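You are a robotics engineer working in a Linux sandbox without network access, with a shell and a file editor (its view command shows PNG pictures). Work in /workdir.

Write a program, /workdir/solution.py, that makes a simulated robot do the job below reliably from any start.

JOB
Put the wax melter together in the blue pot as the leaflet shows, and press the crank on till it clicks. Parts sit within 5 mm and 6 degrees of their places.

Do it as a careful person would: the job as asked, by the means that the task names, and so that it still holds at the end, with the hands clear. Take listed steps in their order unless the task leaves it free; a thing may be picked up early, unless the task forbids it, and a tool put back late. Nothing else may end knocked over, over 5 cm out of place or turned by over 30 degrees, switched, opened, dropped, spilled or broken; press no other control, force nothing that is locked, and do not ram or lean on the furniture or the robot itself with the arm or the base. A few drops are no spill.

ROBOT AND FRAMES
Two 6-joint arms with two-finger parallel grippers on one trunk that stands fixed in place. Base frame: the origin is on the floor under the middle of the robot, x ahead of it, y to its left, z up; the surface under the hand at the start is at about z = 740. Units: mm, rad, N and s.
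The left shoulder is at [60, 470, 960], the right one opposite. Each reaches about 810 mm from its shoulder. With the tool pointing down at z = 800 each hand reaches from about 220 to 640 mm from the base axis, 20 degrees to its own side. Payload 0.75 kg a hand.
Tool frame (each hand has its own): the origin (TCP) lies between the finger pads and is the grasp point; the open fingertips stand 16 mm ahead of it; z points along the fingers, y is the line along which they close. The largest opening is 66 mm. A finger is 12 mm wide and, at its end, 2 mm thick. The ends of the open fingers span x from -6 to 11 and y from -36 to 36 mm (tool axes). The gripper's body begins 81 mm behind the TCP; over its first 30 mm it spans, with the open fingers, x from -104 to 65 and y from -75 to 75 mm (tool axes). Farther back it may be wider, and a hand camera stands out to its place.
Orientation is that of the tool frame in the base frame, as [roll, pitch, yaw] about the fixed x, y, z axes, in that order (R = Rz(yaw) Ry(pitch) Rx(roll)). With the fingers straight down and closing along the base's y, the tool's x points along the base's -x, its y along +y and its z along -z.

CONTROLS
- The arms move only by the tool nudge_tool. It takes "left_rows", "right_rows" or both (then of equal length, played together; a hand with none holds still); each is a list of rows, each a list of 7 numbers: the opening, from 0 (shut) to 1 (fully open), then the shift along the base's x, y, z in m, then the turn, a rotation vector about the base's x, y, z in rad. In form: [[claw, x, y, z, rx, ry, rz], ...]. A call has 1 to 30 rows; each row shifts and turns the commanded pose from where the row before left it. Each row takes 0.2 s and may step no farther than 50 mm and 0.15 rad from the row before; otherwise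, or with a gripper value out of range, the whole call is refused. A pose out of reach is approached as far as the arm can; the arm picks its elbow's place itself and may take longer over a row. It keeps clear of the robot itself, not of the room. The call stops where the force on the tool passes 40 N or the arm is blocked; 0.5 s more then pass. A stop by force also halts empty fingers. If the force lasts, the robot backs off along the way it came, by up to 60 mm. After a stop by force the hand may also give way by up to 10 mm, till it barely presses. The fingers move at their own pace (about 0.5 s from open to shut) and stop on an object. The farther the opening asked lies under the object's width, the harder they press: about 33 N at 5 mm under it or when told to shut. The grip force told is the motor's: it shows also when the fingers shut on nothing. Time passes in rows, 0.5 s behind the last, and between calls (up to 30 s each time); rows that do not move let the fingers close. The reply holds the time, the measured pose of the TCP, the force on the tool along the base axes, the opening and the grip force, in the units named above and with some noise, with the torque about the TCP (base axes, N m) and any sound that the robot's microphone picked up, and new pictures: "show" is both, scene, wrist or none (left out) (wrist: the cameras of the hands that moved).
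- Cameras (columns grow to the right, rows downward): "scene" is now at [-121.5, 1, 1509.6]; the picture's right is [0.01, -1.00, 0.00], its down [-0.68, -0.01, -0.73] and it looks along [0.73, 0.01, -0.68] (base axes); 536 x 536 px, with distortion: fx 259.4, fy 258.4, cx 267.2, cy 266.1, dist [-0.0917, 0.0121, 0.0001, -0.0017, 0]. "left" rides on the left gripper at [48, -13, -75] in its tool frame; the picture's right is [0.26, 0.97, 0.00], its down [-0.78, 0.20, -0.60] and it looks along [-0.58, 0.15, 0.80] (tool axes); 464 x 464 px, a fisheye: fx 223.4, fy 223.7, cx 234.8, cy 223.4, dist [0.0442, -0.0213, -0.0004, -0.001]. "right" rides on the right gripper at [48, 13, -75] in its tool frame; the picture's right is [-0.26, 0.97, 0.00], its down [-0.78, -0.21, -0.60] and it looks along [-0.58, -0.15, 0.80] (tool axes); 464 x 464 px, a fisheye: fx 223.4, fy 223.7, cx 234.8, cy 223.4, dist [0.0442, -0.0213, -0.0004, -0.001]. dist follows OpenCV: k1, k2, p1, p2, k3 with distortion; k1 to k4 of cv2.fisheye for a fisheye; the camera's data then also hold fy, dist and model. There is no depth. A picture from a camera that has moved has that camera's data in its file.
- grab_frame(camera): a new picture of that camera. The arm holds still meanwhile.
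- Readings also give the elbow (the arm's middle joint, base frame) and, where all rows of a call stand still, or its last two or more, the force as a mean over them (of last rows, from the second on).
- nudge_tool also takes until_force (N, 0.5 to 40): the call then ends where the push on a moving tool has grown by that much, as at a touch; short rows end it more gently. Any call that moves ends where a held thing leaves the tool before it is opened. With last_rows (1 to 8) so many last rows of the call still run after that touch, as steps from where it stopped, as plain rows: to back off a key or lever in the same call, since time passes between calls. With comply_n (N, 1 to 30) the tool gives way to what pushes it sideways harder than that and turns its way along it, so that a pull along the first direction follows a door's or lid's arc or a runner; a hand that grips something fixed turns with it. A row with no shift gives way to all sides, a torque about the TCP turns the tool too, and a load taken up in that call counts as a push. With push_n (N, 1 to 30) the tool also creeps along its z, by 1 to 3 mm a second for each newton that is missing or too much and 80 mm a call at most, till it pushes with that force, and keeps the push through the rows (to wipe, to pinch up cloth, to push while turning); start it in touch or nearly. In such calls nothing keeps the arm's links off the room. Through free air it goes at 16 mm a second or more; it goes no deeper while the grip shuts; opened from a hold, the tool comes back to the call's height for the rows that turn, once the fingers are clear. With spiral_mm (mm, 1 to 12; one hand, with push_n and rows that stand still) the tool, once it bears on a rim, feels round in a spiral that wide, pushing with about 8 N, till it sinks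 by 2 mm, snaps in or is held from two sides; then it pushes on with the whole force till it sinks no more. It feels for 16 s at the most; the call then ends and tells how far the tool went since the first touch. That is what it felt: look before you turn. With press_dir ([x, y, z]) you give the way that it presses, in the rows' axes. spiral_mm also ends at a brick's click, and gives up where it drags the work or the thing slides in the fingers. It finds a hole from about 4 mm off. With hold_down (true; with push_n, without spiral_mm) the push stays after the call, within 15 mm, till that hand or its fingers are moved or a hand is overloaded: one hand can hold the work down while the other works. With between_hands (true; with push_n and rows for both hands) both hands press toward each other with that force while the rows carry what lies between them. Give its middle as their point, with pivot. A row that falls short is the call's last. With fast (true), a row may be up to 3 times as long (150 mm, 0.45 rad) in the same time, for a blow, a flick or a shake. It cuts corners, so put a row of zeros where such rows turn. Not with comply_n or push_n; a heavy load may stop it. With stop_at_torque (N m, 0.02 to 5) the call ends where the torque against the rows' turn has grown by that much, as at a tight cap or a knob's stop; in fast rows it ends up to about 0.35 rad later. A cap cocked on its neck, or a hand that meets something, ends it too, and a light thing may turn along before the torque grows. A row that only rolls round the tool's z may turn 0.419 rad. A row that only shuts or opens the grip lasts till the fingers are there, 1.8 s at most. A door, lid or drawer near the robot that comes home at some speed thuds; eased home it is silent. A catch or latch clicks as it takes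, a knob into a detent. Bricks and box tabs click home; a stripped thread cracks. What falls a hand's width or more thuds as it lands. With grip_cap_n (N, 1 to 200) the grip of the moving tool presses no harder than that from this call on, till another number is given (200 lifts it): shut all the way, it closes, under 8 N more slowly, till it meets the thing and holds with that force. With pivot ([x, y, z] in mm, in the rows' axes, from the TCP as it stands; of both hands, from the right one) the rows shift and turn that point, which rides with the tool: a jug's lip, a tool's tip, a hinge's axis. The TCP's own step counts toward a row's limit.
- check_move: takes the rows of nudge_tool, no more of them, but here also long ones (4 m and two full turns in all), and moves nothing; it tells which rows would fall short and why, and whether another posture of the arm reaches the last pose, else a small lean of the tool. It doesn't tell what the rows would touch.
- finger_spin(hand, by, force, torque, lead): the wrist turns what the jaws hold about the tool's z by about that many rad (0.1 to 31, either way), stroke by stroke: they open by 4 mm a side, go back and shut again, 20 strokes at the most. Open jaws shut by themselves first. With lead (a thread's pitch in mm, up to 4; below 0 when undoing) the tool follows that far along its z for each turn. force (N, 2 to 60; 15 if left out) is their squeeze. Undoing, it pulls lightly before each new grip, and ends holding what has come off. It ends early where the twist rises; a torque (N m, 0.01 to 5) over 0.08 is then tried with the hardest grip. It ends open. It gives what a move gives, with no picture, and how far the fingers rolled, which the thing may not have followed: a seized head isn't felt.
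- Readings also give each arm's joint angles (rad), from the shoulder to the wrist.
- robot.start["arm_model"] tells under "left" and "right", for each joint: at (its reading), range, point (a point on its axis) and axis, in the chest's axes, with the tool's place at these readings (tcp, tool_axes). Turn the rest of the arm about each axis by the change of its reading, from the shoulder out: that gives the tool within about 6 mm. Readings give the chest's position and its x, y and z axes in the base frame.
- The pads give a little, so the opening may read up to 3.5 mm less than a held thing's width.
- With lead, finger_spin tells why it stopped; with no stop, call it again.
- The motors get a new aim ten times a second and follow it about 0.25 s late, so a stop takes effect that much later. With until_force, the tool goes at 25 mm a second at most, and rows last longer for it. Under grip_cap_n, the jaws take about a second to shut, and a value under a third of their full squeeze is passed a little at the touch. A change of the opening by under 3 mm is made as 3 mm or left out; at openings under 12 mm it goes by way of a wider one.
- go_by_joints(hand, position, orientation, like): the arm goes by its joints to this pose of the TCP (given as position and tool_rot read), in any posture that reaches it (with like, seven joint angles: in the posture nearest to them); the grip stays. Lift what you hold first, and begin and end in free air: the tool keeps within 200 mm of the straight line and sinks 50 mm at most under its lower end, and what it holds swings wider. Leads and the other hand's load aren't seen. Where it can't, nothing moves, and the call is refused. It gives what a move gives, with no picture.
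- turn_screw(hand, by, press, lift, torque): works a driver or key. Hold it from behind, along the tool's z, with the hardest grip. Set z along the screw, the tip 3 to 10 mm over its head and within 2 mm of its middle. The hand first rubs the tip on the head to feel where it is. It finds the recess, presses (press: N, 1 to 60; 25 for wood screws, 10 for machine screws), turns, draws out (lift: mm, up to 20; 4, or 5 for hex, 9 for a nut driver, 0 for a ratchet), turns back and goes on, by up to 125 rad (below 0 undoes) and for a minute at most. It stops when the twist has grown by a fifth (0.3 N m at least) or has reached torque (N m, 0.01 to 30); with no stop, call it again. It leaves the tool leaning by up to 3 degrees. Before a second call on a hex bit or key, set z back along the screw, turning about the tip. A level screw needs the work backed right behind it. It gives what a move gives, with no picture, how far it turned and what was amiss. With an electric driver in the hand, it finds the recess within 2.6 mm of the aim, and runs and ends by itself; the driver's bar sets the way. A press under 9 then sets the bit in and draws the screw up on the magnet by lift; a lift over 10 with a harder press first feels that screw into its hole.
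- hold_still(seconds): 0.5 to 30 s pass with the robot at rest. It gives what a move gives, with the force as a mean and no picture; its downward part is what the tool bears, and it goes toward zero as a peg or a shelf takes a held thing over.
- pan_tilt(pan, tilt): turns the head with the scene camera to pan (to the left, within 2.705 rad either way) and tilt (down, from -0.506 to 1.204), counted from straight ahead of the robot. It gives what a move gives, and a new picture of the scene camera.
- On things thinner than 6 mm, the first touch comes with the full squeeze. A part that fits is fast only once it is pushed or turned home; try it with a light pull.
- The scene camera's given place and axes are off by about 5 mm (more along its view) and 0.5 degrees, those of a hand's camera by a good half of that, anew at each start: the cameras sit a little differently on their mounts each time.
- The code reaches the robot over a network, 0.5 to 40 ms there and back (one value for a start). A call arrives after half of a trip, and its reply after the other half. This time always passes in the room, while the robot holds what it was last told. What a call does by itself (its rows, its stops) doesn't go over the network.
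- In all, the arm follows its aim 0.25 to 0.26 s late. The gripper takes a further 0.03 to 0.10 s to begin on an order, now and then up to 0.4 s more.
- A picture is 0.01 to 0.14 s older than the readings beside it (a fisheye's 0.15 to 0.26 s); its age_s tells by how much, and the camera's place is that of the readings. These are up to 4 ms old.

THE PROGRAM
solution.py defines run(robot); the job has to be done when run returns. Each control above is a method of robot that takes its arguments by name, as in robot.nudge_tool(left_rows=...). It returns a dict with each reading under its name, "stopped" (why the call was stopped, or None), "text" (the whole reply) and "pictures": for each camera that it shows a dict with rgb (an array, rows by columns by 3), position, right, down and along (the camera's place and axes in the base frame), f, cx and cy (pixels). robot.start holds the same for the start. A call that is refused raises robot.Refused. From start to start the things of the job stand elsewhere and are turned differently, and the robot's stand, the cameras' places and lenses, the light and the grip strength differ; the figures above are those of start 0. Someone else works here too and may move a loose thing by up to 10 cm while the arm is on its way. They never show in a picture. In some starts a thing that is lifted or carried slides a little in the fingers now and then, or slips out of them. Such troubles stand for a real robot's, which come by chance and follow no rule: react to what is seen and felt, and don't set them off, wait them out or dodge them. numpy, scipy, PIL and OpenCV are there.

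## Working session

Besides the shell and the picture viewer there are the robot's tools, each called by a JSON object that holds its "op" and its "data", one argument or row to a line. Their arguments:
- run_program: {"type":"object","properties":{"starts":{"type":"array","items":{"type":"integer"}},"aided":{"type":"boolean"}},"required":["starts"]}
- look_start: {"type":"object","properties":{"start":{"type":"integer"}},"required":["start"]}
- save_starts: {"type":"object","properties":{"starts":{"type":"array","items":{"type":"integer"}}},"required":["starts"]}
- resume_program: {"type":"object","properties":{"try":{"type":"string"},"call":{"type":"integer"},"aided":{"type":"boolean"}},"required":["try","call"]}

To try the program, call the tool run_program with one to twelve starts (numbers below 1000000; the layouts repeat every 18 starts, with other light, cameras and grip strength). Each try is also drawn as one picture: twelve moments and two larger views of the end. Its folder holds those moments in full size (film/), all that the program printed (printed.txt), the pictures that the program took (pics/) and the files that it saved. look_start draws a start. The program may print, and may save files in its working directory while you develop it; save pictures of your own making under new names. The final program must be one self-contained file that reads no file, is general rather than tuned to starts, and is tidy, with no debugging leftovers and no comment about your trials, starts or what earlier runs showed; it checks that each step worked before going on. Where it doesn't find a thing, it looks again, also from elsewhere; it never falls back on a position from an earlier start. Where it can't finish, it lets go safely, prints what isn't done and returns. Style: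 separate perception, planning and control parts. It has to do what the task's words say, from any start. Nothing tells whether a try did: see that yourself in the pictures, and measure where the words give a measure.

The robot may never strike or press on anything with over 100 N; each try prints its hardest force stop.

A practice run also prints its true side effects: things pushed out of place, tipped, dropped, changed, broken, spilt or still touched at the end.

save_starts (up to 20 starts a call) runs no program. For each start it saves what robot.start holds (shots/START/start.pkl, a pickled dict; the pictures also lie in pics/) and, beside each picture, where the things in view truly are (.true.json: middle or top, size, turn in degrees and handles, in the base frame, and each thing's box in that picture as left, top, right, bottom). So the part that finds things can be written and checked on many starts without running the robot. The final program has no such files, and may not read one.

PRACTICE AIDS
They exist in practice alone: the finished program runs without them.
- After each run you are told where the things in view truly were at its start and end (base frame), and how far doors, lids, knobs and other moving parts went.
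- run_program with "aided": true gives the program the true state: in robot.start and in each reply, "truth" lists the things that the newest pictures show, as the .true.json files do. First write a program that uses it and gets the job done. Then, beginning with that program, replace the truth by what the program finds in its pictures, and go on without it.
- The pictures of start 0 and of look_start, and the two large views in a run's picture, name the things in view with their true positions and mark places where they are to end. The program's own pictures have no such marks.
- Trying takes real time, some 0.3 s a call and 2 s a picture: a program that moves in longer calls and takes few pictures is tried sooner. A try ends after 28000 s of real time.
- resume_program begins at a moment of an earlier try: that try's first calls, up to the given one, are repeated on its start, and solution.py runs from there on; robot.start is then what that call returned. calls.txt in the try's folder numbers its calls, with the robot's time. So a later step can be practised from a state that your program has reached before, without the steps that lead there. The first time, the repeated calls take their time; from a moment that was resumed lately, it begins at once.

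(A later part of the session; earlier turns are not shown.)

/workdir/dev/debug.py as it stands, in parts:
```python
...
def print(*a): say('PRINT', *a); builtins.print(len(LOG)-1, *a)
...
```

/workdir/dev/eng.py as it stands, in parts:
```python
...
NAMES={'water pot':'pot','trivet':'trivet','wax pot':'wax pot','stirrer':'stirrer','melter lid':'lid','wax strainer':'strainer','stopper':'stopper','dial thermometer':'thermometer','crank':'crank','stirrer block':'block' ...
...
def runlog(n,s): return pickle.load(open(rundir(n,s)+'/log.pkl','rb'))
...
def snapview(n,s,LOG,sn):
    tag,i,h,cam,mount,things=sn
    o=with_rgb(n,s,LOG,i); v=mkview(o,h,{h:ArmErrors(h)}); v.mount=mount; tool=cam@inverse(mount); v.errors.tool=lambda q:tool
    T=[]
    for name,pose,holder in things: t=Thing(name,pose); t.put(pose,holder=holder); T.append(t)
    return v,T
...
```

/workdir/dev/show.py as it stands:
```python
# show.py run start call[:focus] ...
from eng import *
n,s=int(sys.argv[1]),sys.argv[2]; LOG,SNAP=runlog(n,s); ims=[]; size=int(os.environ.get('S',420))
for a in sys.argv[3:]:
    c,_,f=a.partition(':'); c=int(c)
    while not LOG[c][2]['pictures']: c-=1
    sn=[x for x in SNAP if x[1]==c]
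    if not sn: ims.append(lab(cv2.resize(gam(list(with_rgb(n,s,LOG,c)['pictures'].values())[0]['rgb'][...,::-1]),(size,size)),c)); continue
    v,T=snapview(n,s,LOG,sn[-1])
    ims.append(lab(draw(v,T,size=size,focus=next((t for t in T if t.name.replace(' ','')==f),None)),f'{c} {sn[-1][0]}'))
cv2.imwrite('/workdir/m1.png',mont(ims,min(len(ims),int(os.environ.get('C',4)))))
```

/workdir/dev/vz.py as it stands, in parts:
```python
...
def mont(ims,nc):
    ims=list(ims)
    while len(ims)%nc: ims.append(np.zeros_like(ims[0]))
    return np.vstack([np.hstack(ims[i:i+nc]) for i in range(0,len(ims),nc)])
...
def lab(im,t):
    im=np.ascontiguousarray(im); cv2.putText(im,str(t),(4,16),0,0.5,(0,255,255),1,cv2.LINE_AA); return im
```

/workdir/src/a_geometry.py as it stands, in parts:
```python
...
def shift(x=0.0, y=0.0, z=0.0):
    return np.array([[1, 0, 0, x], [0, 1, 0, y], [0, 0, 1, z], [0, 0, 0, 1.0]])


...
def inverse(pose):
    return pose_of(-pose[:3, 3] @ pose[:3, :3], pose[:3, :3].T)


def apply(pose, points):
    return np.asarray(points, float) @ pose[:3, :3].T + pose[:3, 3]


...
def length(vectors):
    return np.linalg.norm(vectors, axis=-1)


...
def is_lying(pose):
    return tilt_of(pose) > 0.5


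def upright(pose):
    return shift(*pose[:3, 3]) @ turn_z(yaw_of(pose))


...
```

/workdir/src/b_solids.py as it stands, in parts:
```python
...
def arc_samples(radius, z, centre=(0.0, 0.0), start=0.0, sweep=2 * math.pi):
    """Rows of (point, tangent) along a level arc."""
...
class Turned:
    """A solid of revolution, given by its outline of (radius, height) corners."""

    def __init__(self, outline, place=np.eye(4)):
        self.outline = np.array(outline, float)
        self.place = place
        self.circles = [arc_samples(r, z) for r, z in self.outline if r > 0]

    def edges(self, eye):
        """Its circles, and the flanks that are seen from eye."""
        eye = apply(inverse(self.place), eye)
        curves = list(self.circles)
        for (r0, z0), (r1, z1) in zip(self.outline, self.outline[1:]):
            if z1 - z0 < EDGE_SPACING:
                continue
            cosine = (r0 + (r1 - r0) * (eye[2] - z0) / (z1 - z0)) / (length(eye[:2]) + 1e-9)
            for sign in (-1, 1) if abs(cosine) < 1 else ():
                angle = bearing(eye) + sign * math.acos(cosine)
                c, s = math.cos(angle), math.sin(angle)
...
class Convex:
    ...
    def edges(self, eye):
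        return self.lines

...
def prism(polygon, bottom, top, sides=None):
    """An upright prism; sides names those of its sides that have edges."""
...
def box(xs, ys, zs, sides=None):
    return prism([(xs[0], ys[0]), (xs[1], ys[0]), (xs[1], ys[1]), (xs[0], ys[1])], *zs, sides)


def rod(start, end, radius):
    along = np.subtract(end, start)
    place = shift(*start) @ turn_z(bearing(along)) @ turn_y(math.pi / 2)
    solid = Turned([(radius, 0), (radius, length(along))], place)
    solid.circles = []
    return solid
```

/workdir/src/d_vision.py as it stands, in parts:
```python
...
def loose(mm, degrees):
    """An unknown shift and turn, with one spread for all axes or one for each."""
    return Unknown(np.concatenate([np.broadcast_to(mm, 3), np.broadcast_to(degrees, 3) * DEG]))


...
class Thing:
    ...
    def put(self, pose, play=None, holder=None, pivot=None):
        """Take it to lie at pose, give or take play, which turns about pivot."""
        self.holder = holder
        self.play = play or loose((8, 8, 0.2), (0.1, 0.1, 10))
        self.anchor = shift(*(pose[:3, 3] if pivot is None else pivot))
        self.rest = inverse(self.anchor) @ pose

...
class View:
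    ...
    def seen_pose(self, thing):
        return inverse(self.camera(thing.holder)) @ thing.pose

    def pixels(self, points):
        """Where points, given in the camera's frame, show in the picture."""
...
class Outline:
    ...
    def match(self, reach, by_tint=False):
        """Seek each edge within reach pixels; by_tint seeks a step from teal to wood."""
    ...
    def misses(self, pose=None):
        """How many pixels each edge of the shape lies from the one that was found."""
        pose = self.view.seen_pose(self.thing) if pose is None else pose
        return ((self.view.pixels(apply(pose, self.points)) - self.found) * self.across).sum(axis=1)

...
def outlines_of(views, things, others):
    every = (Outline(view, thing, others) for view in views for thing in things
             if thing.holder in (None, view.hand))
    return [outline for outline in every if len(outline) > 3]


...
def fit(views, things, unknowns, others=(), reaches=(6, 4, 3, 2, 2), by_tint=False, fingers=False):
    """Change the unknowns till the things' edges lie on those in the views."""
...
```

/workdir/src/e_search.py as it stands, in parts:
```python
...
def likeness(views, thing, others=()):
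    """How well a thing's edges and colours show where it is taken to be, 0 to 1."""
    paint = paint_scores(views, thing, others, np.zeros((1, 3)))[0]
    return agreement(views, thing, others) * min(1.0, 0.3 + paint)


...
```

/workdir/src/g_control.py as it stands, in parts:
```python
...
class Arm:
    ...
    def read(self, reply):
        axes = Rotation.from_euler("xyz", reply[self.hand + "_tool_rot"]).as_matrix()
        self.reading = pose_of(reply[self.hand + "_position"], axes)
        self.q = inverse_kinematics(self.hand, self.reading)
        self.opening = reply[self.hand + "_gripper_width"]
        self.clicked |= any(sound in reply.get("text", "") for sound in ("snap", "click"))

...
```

View /workdir/m1.png

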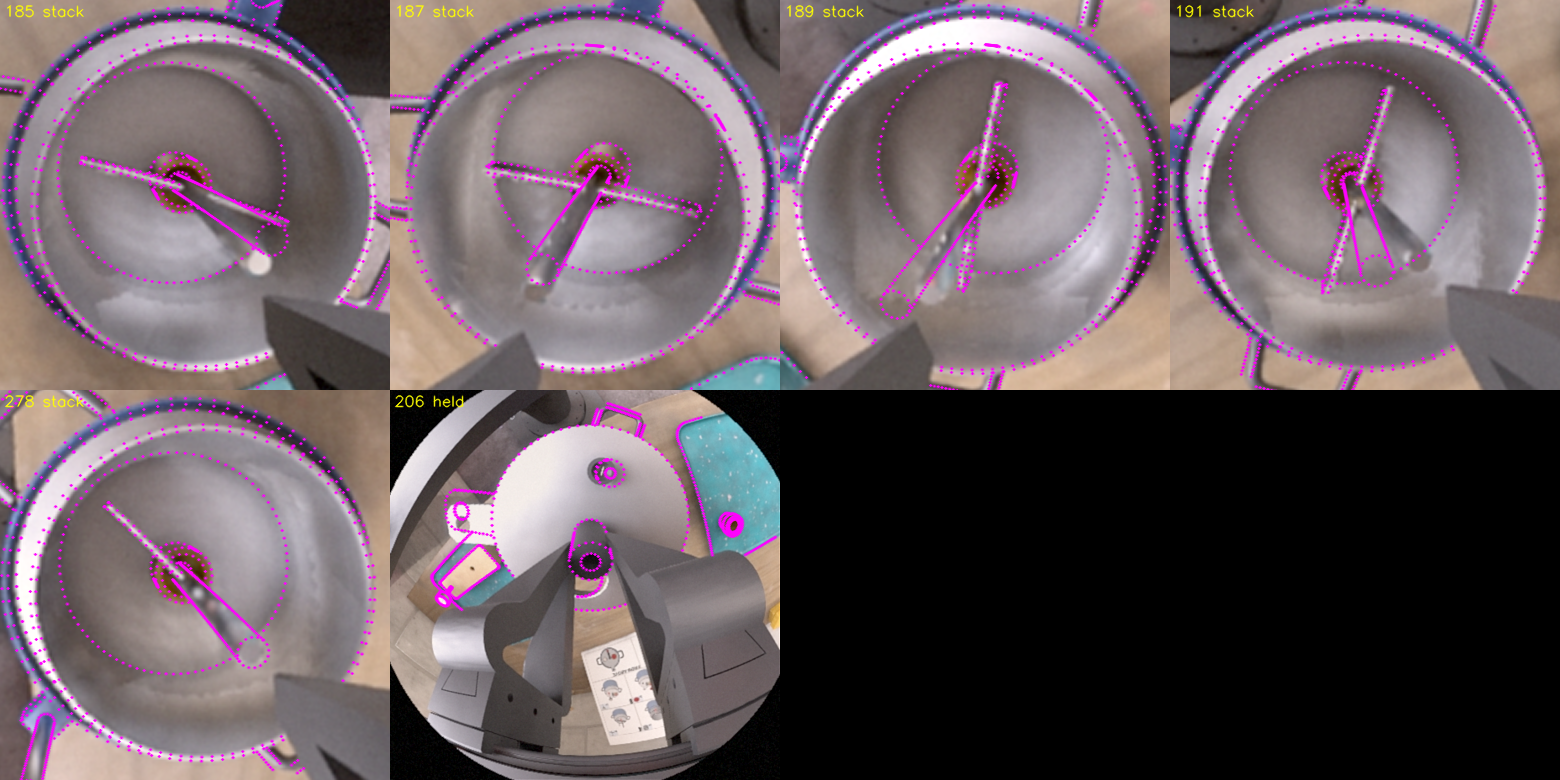

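```bash
cd /workdir/dev; S=390 C=4 python3 show.py 8 3 375:crank 385:crank 396:crank 398:crank 407:crank 423:crank 425:crank 425:pot; grep -E '^3[23][0-9] +see strainer' ../runs/007_start1/printed.txt
```

```text
329   see strainer 0.78 (479.3,179.7,744.2 y-0.1 t0.1) T[479,177,760 z0=744 y-76 t0]
332   see strainer 0.82 (479.3,179.8,744.8 y-0.1 t0.3) T[479,177,760 z0=744 y-76 t0]
```

View /workdir/m1.png

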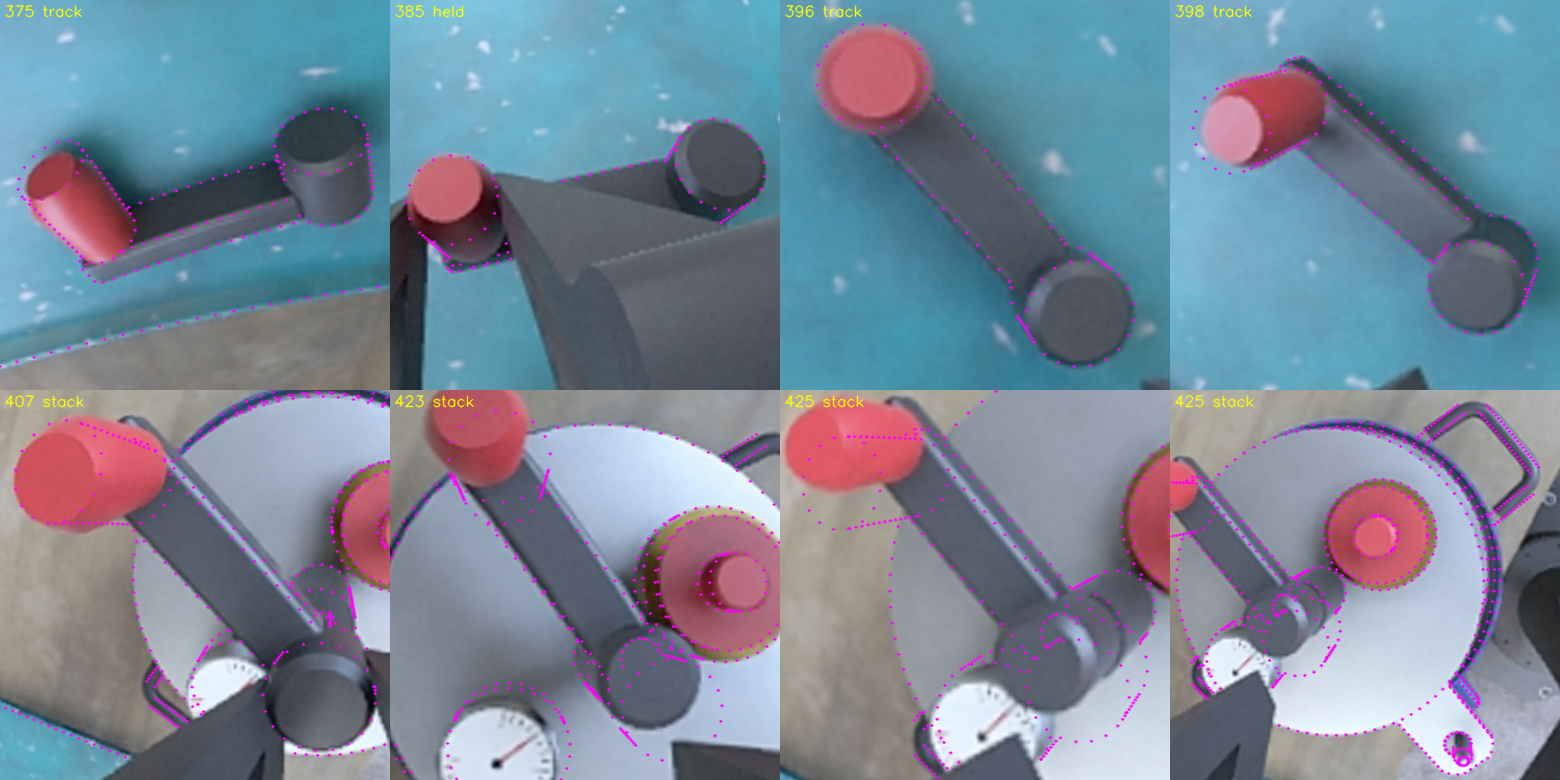

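```bash
cd /workdir/dev; cat > zoom.py <<'EOF'
# zoom.py run:start:call:name:x,y,z:halfmm ...   (no overlay; O=1 overlay)
from eng import *
ims=[]; size=int(os.environ.get('S',310)); cache={}
for a in sys.argv[1:]:
    n,s,c,name,p,half=a.split(':'); n=int(n); c=int(c)
    if (n,s) not in cache: cache[n,s]=runlog(n,s)
    LOG,SNAP=cache[n,s]
    sn=[x for x in SNAP if x[1]<=c]; c=max(x[1] for x in sn); sn=[x for x in sn if x[1]==c][-1]
    v,T=snapview(n,s,LOG,sn); t=next(t for t in T if t.name.replace(' ','')==name)
    P=apply(v.seen_pose(t),eval(p)); px=v.pixels(P); h=float(half)/length(P)*223; z=size/2/h
    im=cv2.warpAffine(v.lens['rgb'][...,::-1],np.array([[z,0,-(px[0]-h)*z],[0,z,-(px[1]-h)*z]]),(size,size),flags=cv2.INTER_CUBIC)
    if os.environ.get('O'):
        for o in outlines_of([v],T,T):
            for q in (o.pixels-(px-h))*z: cv2.circle(im,(int(q[0]*16),int(q[1]*16)),14,(255,0,255),-1,cv2.LINE_AA,4)
    ims.append(lab(im,f'{s}:{c}'))
cv2.imwrite('/workdir/m1.png',mont(ims,min(len(ims),int(os.environ.get('C',5)))))
EOF
for s in 3 10; do grep -E 'held (thermo|lid|stir)|dial' ../runs/008_start$s/trace.txt | cut -c1-140 | uniq | head -20 | grep -v -E '^2[1-5][0-9] held'; done
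```

```text
44   dial (331.5,-354.6,748.8 y-6.2 t0.7) T[339.0,-356.0,748 y-3 t1]
170 held stirrer 0.71 shift -0.2,-0.9,0.4 turn 0.1,-0.3,-0.4 (336.6,-25.3,805.7 y-24.2 t0.2) T[333.0,-22.0,807 y-23 t0]
206 held lid 0.83 shift 0.5,-0.9,-0.6 turn 0.1,-0.0,1.1 (339.0,-21.3,922.9 y155.0 t0.7) T[335.5,-18.4,922 y157 t1]
332   dial (338.9,-357.5,748.5 y-9.4 t3.3) T[339.0,-356.0,748 y-3 t1]
342 held thermometer 0.63 shift -0.7,-0.5,1.0 turn 1.1,0.3,-0.1 (354.1,12.6,889.1 y155.3 t1.2) T[349.0,16.0,890 y162 t3]
342   dial (354.1,12.6,889.1 y165.0 t1.2) T[349.0,16.0,890 y162 t3]
370   dial (353.4,11.2,811.3 y157.0 t4.0) T[349.0,18.0,813 y154 t0]
44   dial (320.4,-356.4,748.7 y-0.7 t2.8) T[327.0,-359.0,748 y0 t1]
173 held stirrer 0.73 shift -1.8,0.8,0.9 turn 0.3,0.5,-0.1 (334.4,-1.1,809.0 y-135.2 t0.6) T[331.0,-1.0,809 y46 t1]
206 held lid 0.58 shift 0.0,-0.4,0.2 turn 0.1,-2.0,-1.0 (330.1,-12.2,924.0 y-134.8 t2.1) T[325.7,-12.0,921 y-128 t2]
293 held lid 0.85 shift -0.2,-0.4,-0.0 turn 0.3,-0.5,1.2 (332.6,-2.5,922.5 y-137.2 t0.7) T[329.7,-1.8,922 y-136 t0]
386   dial (324.1,-364.4,748.2 y4.9 t5.9) T[326.0,-359.0,748 y0 t1]
397 held thermometer 0.67 shift -0.3,-1.1,0.8 turn -0.4,-1.5,0.1 (308.9,23.3,888.0 y-135.6 t1.7) T[304.0,23.0,889 y-140 t6]
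397   dial (308.9,23.3,888.0 y-131.3 t1.7) T[304.0,23.0,889 y-140 t6]
413   dial (306.1,27.3,811.7 y-139.8 t1.5) T[303.0,27.0,813 y-145 t0]
418   dial (304.6,25.7,812.0 y-135.3 t2.7) T[303.0,27.0,813 y-145 t0]
445   dial (303.4,25.1,812.5 y-133.6 t1.5) T[302.0,27.0,813 y-141 t0]
454 held thermometer 0.63 shift -3.5,0.3,3.8 turn 0.6,1.4,-0.0 (307.3,21.9,888.2 y-135.0 t1.2) T[304.0,26.0,891 y-142 t2]
454   dial (307.3,21.9,888.2 y-135.9 t1.2) T[304.0,26.0,891 y-142 t2]
463   dial (3.1,-3.7,810.5 y-124.0 t1.3) T[301.0,28.0,813 y-144 t0]
467   dial (0.9,-5.0,812.2 y-117.7 t0.2) T[301.0,28.0,813 y-144 t0]
480   dial (2.3,-0.5,812.9 y-63.6 t0.9) T[301.0,28.0,813 y-144 t0]
```

```bash
cd /workdir/dev; O=1 python3 zoom.py 8:3:330:thermometer:0,0,65:22 8:3:332:thermometer:0,0,65:22 8:3:342:thermometer:0,0,55:28 8:3:370:thermometer:0,0,65:22 8:10:397:thermometer:0,0,55:28 8:10:413:thermometer:0,0,65:22 8:1:276:thermometer:0,0,60:28 8:10:194:thermometer:0,0,55:28 8:10:196:lid:0,-39,20:14 8:10:194:lid:0,-39,20:14 8:1:175:pot:88,0,105:40 8:1:177:pot:88,0,105:40 8:1:177:pot:0,-92,71:36 8:1:184:stirrer:0,0,130:20 8:1:128:waxpot:0,0,20:22
```

```text
(no output)
```

View /workdir/m1.png

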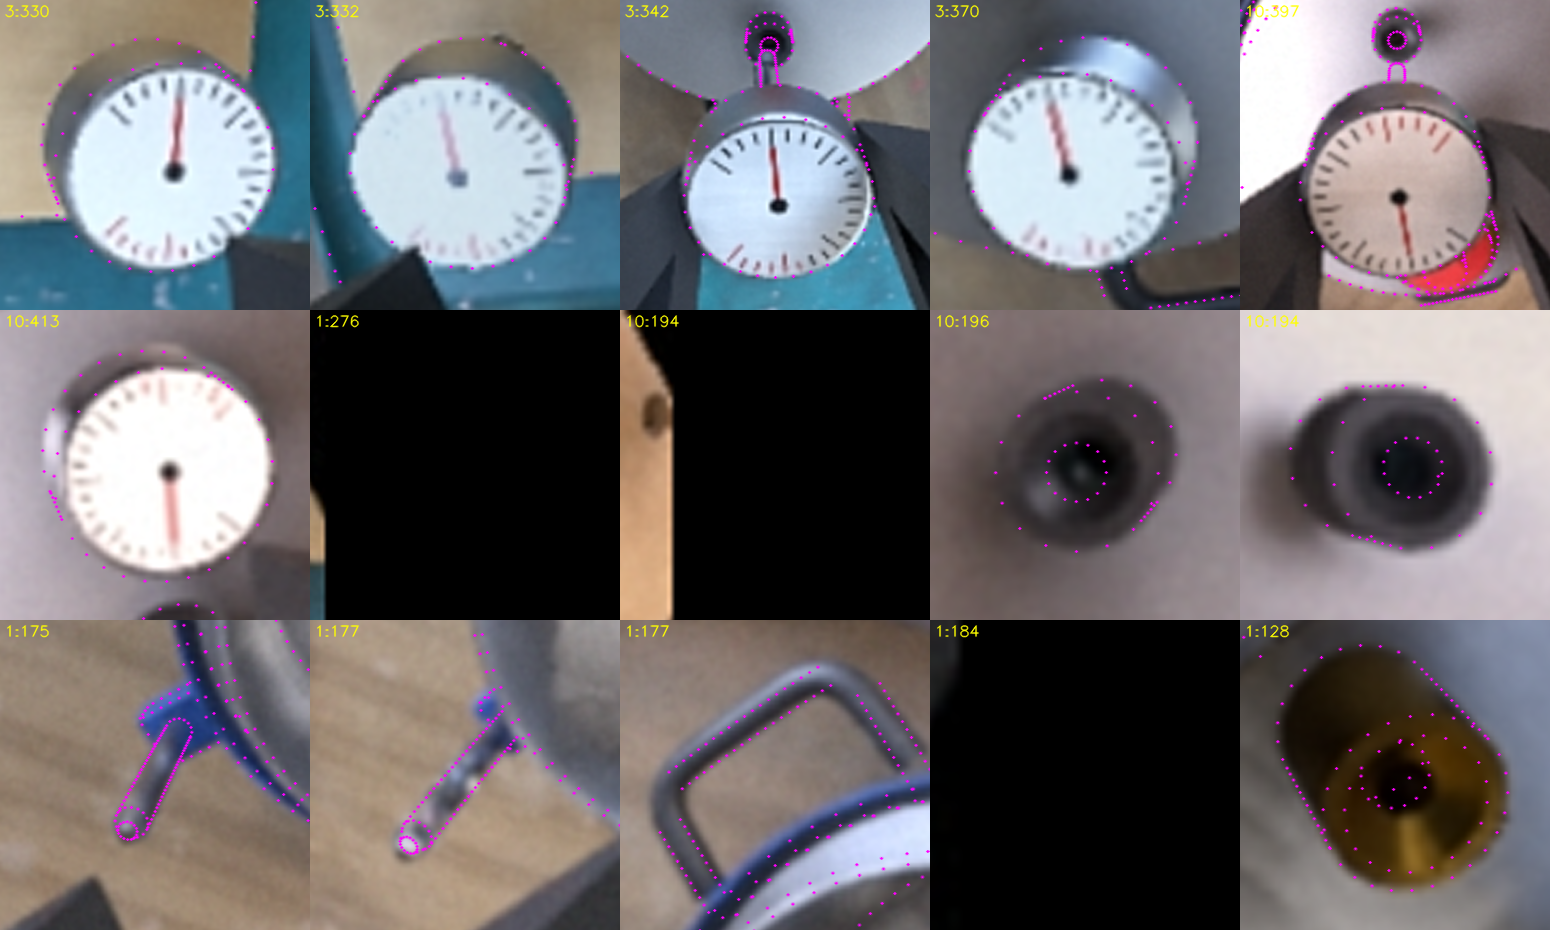

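```bash
cd /workdir && python3 - <<'EOF'
def sub(f,a,b,n=1):
    s=open(f).read(); assert a in s,(f,a); open(f,'w').write(s.replace(a,b,n))
sub('src/b_solids.py','''    """A solid of revolution, given by its outline of (radius, height) corners."""

    def __init__(self, outline, place=np.eye(4)):
        self.outline = np.array(outline, float)
        self.place = place
        self.circles = [arc_samples(r, z) for r, z in self.outline if r > 0]
''','''    """A solid of revolution, given by its outline of (radius, height) corners.

    The corners that soft names are rounded off and show no edge.
    """

    def __init__(self, outline, place=np.eye(4), soft=()):
        self.outline = np.array(outline, float)
        self.place = place
        self.circles = [arc_samples(r, z) for k, (r, z) in enumerate(self.outline) if r > 0 and k not in soft]
''')
sub('src/b_solids.py','''    solid = Turned([(radius, 0), (radius, length(along))], place)
    solid.circles = []
    return solid
''','''    return Turned([(radius, 0), (radius, length(along))], place, soft=(0, 1))
''')
EOF
cd dev && cat >> eng.py <<'EOF'
def groups(n,s,tags=None):
    LOG,SNAP=runlog(n,s); out=[]; last=None
    for sn in SNAP:
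        if tags and sn[0] not in tags: last=None; continue
        same=last is not None and last[0]==sn[0] and last[1]<sn[1] and len(last[5])==len(sn[5]) and all(np.allclose(a[1],b[1]) for a,b in zip(last[5],sn[5]))
        if same: out[-1].append(sn)
        else: out.append([sn])
        last=sn
    return LOG,out
def group_views(n,s,LOG,g):
    V=[]
    for sn in g: v,T=snapview(n,s,LOG,sn); v.call=sn[1]; V.append(v)
    return V,T
TN={v:k for k,v in NAMES.items()}
def truth_at(LOG,c,name):
    for i in range(c,-1,-1):
        if LOG[i][2]['pictures']:
            for t in LOG[i][2].get('truth',[]):
                if t['name']==TN[name]: return t
EOF
cat > dims2.py <<'EOF'
from eng import *
def shapes(n,P):
    g=type('P',(),P)
    if n=='pot': return [Turned([(0,0),(g.R0,0),(g.R,85),(g.Ri,85),(g.Rf,5),(0,5)]),Turned([(g.pr,g.b1),(g.pr,g.ph),(g.pt,g.top),(0,g.top)],shift(g.px),soft=(1,)),box((75,g.bx),(-g.by,g.by),(g.b0,g.b1),(0,1,2))]+[rod((-19,s*g.hy,g.hz),(19,s*g.hy,g.hz),g.hr) for s in(-1,1)]+[rod((x,s*77,g.hz),(x,s*98,g.hz),g.hr) for s in(-1,1) for x in(-g.hx,g.hx)]
    if n=='trivet': return [Turned([(g.R,0),(g.R,g.H),(g.Ri,g.H),(g.Ri,0)]),box((-g.w,g.w),(-64,64),(g.b0,g.b1),(1,3))]
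    if n=='wax pot': return [Turned([(0,0),(g.R0,0),(g.Rl,g.f1-1),(g.F,g.f1-1),(g.F,g.f1),(g.Rl,g.f1),(g.R,95),(g.Ri,95),(g.Rf,g.fl),(0,g.fl)],soft=(2,3)),Turned([(g.br0,g.fl),(g.br,g.bh),(g.bi,g.bh),(g.bb,g.bz)])]
    if n=='stirrer': return [Turned([(0,0),(g.r,0),(g.r,g.Hc),(g.rt,g.H),(0,g.H)],soft=(2,)),box((-g.t,g.t),(4,g.L),(g.z0,g.z1),(1,2,3)),box((-g.t,g.t),(-g.L,-4),(g.z0,g.z1),(0,1,3))]
    if n=='lid': return [Turned([(0,0),(54,0),(54,g.z-2),(g.R,g.z-2),(g.R,g.z),(0,g.z)],soft=(1,2)),Turned([(g.hr,g.z),(g.hr,g.H),(g.hi,g.H),(g.hi,g.z)]),Turned([(g.pr,g.z),(g.pr,g.z+.01)],shift(y=g.py),soft=(0,)),Turned([(g.br,g.z),(g.br,g.bh),(g.bi,g.bh),(2.5,g.bh-2.9)],shift(y=g.by),soft=(3,)),prism([(63,-g.w),(g.L-g.c,-g.w),(g.L,g.c-g.w),(g.L,g.w-g.c),(g.L-g.c,g.w),(63,g.w)],g.z-2,g.z,range(5)),Turned([(g.tr,g.z),(g.tr,g.z+.01)],shift(g.px),soft=(0,))]
    if n=='strainer': return [Turned([(0,0),(g.r0,0),(g.r,g.c),(g.r,g.z),(g.R,g.z),(g.R,g.H),(g.m,g.H),(g.ri,g.zi),(g.ri,2),(0,2)])]
    if n=='stopper': return [Turned([(0,0),(g.r0,0),(g.r,g.z0),(g.R,g.z0),(g.R,g.z1),(g.k,g.z1),(g.kt,g.H),(0,g.H)])]
    if n=='thermometer': return [Turned([(0,0),(g.r,0),(g.r,g.z),(g.R,g.z),(g.R,g.Hb),(g.f,g.H),(0,g.H)])]
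    if n=='crank': return [Turned([(g.k0,g.z1),(g.k1,g.kz),(g.k2,g.kh),(0,g.kh)],shift(g.kx),soft=(1,)),box((g.L,-9),(-g.w,g.w),(g.z0,g.z1),(0,2,3)),Turned([(0,10),(4,10),(g.m,0),(g.R,0),(g.R,g.Hc),(g.Rt,g.H),(0,g.H)])]
D={'pot':dict(R0=74.3,R=75,Ri=72.6,Rf=72,pr=4.2,ph=130,pt=2.2,top=135,px=88,bx=96.5,by=8.5,b0=60,b1=73,hy=106,hz=71,hr=3.5,hx=25.5),
'trivet':dict(R=69,H=14.8,Ri=65.7,w=4.9,b0=0,b1=14.2),
'wax pot':dict(R0=59.5,Rl=60,R=60,f1=60,F=70.5,Ri=58.2,Rf=58,fl=3,br0=12.7,br=12.9,bh=29.5,bi=10.5,bb=5,bz=20),
'stirrer':dict(r=4,Hc=139,rt=2.7,H=142,t=1.2,L=47,z0=29.5,z1=43.5),
'lid':dict(R=64,z=11.5,hr=9.9,H=45.3,hi=4.5,pr=16.7,py=34,br=6.8,bh=24.6,bi=4.7,by=-39,w=14,L=102,c=6,tr=5.9,px=88),
'strainer':dict(r0=12,r=15.2,c=3.1,z=20,R=20,H=32,m=15,ri=13,zi=29.3),
'stopper':dict(r0=9.7,r=11.7,z0=8.3,z1=11.4,R=17,k=7,kt=7,H=22),
'thermometer':dict(r=2,z=58.6,R=15,Hb=69.5,H=71,f=13.7),
'crank':dict(m=5.1,R=10,Hc=18,Rt=8.5,H=20,L=-61.5,w=6.3,z0=0,z1=9.2,k0=6.5,k1=8,kz=27,k2=5.7,kh=36,kx=-54)}
FIX={'pot':('R',),'trivet':('R',),'wax pot':('R',),'stirrer':('H','L'),'lid':('R','H'),'strainer':('R','H'),'stopper':('R','H'),'thermometer':('R','H'),'crank':('kh','kx')}
def system(V,t,T,P,reach,keys):
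    t.solids=shapes(t.name,P); OL=outlines_of(V,[t],T)
    if not OL: return None
    for o in OL: o.match(reach)
    def allcurves(o,solids):
        pose=o.view.seen_pose(t); return pose,[c for s in solids for c in s.edges(inverse(pose)[:3,3])]
    base=[allcurves(o,t.solids) for o in OL]; idxs=[{ci:cKDTree(b[1][ci][:,:3]).query(o.points[o.curve==ci])[1] for ci in np.unique(o.curve)} for o,b in zip(OL,base)]
    cols=[]
    for k in keys:
        col=[]
        for o,(pose,c0),ix in zip(OL,base,idxs):
            cs=allcurves(o,ALT[k])[1]; pts=o.points.copy()
            if len(cs)==len(c0):
              for ci,idx in ix.items():
                if len(cs[ci])==len(c0[ci]): pts[o.curve==ci]=cs[ci][idx,:3]
            col.append(((o.view.pixels(apply(pose,pts))-o.pixels)*o.across).sum(1)/0.003)
        cols.append(np.concatenate(col))
    r=np.concatenate([o.misses() for o in OL]); pc=[]
    for k,sz in enumerate(t.play.spread):
        t.play.value[k]+=1e-3*sz; pc.append((np.concatenate([o.misses() for o in OL])-r)/1e-3); t.play.value[k]-=1e-3*sz
    tol=max(.35*reach,.6); W=np.concatenate([o.trust for o in OL])/(1+(r/tol)**2)**1.5/tol**2
    J=np.array(cols).T; K=np.array(pc).T; A=np.linalg.inv((K.T*W)@K+np.eye(6)); B=(J.T*W)@K
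    return (J.T*W)@J-B@A@B.T,(J.T*W)@r-B@A@((K.T*W)@r)
runs=[a.split(':') for a in os.environ.get('RUNS','8:1 8:3 8:10').split()]
for name in sys.argv[1:]:
    P=D[name]; keys=[k for k in P if k not in FIX[name]]; GS=[]
    for n,s in runs:
        LOG,gs=groups(int(n),s); mine=[]
        for g in gs:
            if not any(x[0]==name for x in g[0][5]): continue
            V,T=group_views(int(n),s,LOG,g); t=next(t for t in T if t.name==name)
            if min(length(apply(v.seen_pose(t),t.middle)) for v in V)>170+1.3*t.radius or (len(V)==1 and not t.holder): continue
            if likeness(V,t,T)>0.48: mine.append((V,t,T))
        GS+=mine[::max(1,len(mine)//9)]
    l0=np.mean([likeness(*g) for g in GS])
    for it,reach in enumerate((3,3,2,2,2,2,2,2)):
        ALT={k:shapes(name,dict(P,**{k:P[k]+0.003})) for k in keys}; H=np.eye(len(keys))*3; b=0
        for V,t,T in GS:
            t.solids=shapes(name,P)
            if it==0:
                p=t.pose if t.holder or is_lying(t.pose) else upright(t.pose@shift(*t.middle))@shift(*-t.middle)
                t.put(p,loose(2,2 if t.holder or is_lying(p) or name=='thermometer' else (.4,.4,2)),t.holder,apply(p,t.middle))
            fit(V,[t],[t.play],T,(reach+1,reach) if it==0 else (reach,))
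            r=system(V,t,T,P,reach,keys)
            if r: H=H+r[0]; b=b+r[1]
        for k,x in zip(keys,-1.4*np.linalg.solve(H,b)): P[k]+=x
    sd=np.sqrt(np.diag(np.linalg.inv(H)))
    print(name,len(GS),'%.2f -> %.2f'%(l0,np.mean([likeness(*g) for g in GS])),' '.join(f'{k}={P[k]:.1f}'+('?' if e>.15 else '') for k,e in zip(keys,sd)),flush=True)
EOF
(timeout 570 python3 dims2.py pot thermometer crank stopper > /tmp/m1.txt 2>&1 &  timeout 570 python3 dims2.py 'wax pot' lid stirrer strainer trivet > /tmp/m2.txt 2>&1; wait); cat /tmp/m1.txt /tmp/m2.txt
```

```text
pot 40 0.57 -> 0.63 R0=74.9 Ri=73.5 Rf=71.9 pr=3.9 ph=130.1? pt=2.1 top=135.0 px=88.4 bx=96.4 by=8.5 b0=60.2? b1=73.7 hy=105.2 hz=69.0 hr=3.6 hx=24.2
thermometer 22 0.63 -> 0.66 r=1.8 z=59.0 Hb=69.1 f=14.0
crank 18 0.69 -> 0.77 m=5.1? R=9.8 Hc=18.8 Rt=7.9 H=21.2 L=-61.6 w=6.6 z0=1.0 z1=9.4 k0=7.6 k1=8.6 kz=29.6? k2=6.1
stopper 22 0.73 -> 0.74 r0=9.7? r=11.7? z0=9.7? z1=12.4 k=6.9 kt=6.8
wax pot 34 0.66 -> 0.66 R0=60.1 Rl=60.1 f1=59.6 F=70.8 Ri=58.3 Rf=57.1 fl=2.9? br0=12.8 br=12.9 bh=29.1 bi=9.8 bb=4.1 bz=24.0?
lid 35 0.77 -> 0.78 z=11.4 hr=9.9 hi=4.6 pr=16.2 py=33.9 br=6.9 bh=23.4 bi=4.8 by=-39.0 w=14.2 L=102.1 c=6.1 tr=6.0 px=87.9
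stirrer 47 0.64 -> 0.68 r=3.8 Hc=139.0? rt=2.9 t=0.6 z0=26.3? z1=40.5?
strainer 15 0.74 -> 0.76 r0=12.2? r=16.1 c=4.1? z=19.9? m=15.0 ri=12.9 zi=29.8
trivet 13 0.79 -> 0.80 H=14.9 Ri=65.9 w=4.8 b0=-0.1 b1=13.6
```

```bash
cd /workdir && ls -la . src dev && wc -l src/*.py dev/*.py && cat build.sh
```

```text
.:
total 10176
drwxr-xr-x  8 agent agent    4096 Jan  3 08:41 .
drwxr-xr-x 22 root  root     4096 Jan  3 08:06 ..
-rwxr-xr-x  1 agent agent     257 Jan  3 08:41 build.sh
drwxr-xr-x  3 agent agent    4096 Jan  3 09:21 dev
-rw-r--r--  1 agent agent 1953967 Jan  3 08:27 m0.png
-rw-r--r--  1 agent agent 1273050 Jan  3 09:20 m1.png
-rw-r--r--  1 agent agent 1483627 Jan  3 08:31 m10.png
-rw-r--r--  1 agent agent 4145041 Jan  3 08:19 m2.png
-rw-r--r--  1 agent agent 1430289 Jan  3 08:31 m3.png
drwxr-xr-x  2 agent agent    4096 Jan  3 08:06 pics
drwxr-xr-x 24 agent agent    4096 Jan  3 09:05 runs
drwxr-xr-x 20 agent agent    4096 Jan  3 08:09 shots
-rw-r--r--  1 agent agent   79315 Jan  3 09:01 solution.py
drwxr-xr-x  2 agent agent    4096 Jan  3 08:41 src
drwxr-xr-x  3 agent agent    4096 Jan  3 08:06 start0

dev:
total 352
drwxr-xr-x 3 agent agent  4096 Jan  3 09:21 .
drwxr-xr-x 8 agent agent  4096 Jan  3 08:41 ..
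-rw-r--r-- 1 agent agent  4763 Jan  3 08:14 base0.py
-rw-r--r-- 1 agent agent  1050 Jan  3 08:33 c1.py
-rw-r--r-- 1 agent agent  1110 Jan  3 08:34 c2.py
-rw-r--r-- 1 agent agent  1391 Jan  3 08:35 c3.py
-rw-r--r-- 1 agent agent   668 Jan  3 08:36 c4.py
-rw-r--r-- 1 agent agent  5152 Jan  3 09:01 debug.py
-rw-r--r-- 1 agent agent  5847 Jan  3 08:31 dims.py
-rw-r--r-- 1 agent agent  7946 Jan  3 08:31 dims10.pkl
-rw-r--r-- 1 agent agent  5817 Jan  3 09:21 dims2.py
-rw-r--r-- 1 agent agent 10072 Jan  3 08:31 dims3.pkl
-rw-r--r-- 1 agent agent   632 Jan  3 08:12 e1.py
-rw-r--r-- 1 agent agent   753 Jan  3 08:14 e2.py
-rw-r--r-- 1 agent agent   956 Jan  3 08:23 e3.py
-rw-r--r-- 1 agent agent  2364 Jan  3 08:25 e4.py
-rw-r--r-- 1 agent agent  3830 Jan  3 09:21 eng.py
-rw-r--r-- 1 agent agent   602 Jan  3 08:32 f1.py
-rw-r--r-- 1 agent agent  2418 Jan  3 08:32 f2.py
-rw-r--r-- 1 agent agent  2557 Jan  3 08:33 f3.py
-rw-r--r-- 1 agent agent  2400 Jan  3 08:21 fitk.py
-rw-r--r-- 1 agent agent  1079 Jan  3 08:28 g1.py
-rw-r--r-- 1 agent agent   440 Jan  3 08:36 k1.py
-rw-r--r-- 1 agent agent  1150 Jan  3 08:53 k2.py
-rw-r--r-- 1 agent agent  1256 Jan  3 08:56 k3.py
-rw-r--r-- 1 agent agent 52638 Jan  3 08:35 ka.pkl
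-rw-r--r-- 1 agent agent 52638 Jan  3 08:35 kb.pkl
-rw-r--r-- 1 agent agent   703 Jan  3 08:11 kin_check.py
-rw-r--r-- 1 agent agent  2747 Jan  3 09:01 mock.py
-rw-r--r-- 1 agent agent  1754 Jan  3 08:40 o10.txt
-rw-r--r-- 1 agent agent  1757 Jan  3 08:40 o3.txt
-rw-r--r-- 1 agent agent  1762 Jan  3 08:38 p1.py
-rw-r--r-- 1 agent agent  1294 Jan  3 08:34 s1.py
-rw-r--r-- 1 agent agent   882 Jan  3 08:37 s2.py
-rw-r--r-- 1 agent agent  4454 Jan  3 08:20 sfm.py
-rw-r--r-- 1 agent agent 17551 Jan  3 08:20 sfm_4_10.pkl
-rw-r--r-- 1 agent agent 27455 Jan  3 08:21 sfm_4_3.pkl
-rw-r--r-- 1 agent agent   667 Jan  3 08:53 show.py
drwxr-xr-x 2 agent agent  4096 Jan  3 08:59 src_v1
-rw-r--r-- 1 agent agent  4958 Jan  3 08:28 st10.pkl
-rw-r--r-- 1 agent agent  6206 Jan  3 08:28 st3.pkl
-rwxr-xr-x 1 agent agent   232 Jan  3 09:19 tr.sh
-rw-r--r-- 1 agent agent  1676 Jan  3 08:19 vz.py
-rw-r--r-- 1 agent agent  1001 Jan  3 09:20 zoom.py

src:
total 104
drwxr-xr-x 2 agent agent  4096 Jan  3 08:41 .
drwxr-xr-x 8 agent agent  4096 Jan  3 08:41 ..
-rw-r--r-- 1 agent agent  4701 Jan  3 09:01 a_geometry.py
-rw-r--r-- 1 agent agent  5662 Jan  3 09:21 b_solids.py
-rw-r--r-- 1 agent agent  4733 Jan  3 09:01 c_shapes.py
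-rw-r--r-- 1 agent agent 13921 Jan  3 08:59 d_vision.py
-rw-r--r-- 1 agent agent 12131 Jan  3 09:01 e_search.py
-rw-r--r-- 1 agent agent  8604 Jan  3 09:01 f_planning.py
-rw-r--r-- 1 agent agent  7006 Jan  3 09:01 g_control.py
-rw-r--r-- 1 agent agent 17240 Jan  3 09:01 h_job.py
-rw-r--r-- 1 agent agent   252 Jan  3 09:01 z_run.py
   157 src/a_geometry.py
   133 src/b_solids.py
    84 src/c_shapes.py
   314 src/d_vision.py
   239 src/e_search.py
   174 src/f_planning.py
   156 src/g_control.py
   369 src/h_job.py
     7 src/z_run.py
   111 dev/base0.py
    14 dev/c1.py
    17 dev/c2.py
    21 dev/c3.py
    10 dev/c4.py
    81 dev/debug.py
    78 dev/dims.py
    70 dev/dims2.py
    14 dev/e1.py
    13 dev/e2.py
    22 dev/e3.py
    44 dev/e4.py
    61 dev/eng.py
    11 dev/f1.py
    37 dev/f2.py
    46 dev/f3.py
    42 dev/fitk.py
    18 dev/g1.py
     9 dev/k1.py
    19 dev/k2.py
    24 dev/k3.py
    16 dev/kin_check.py
    52 dev/mock.py
    20 dev/p1.py
    16 dev/s1.py
    11 dev/s2.py
    77 dev/sfm.py
    11 dev/show.py
    32 dev/vz.py
    16 dev/zoom.py
  2646 total
#!/bin/bash
# ./build.sh -> with tracing ; ./build.sh final -> clean
cd /workdir
if [ "$1" = final ]; then cat src/*.py > solution.py; else cat src/*.py dev/debug.py $@ > solution.py; fi
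python3 -c "import solution" && wc -l solution.py; rm -rf __pycache__
```

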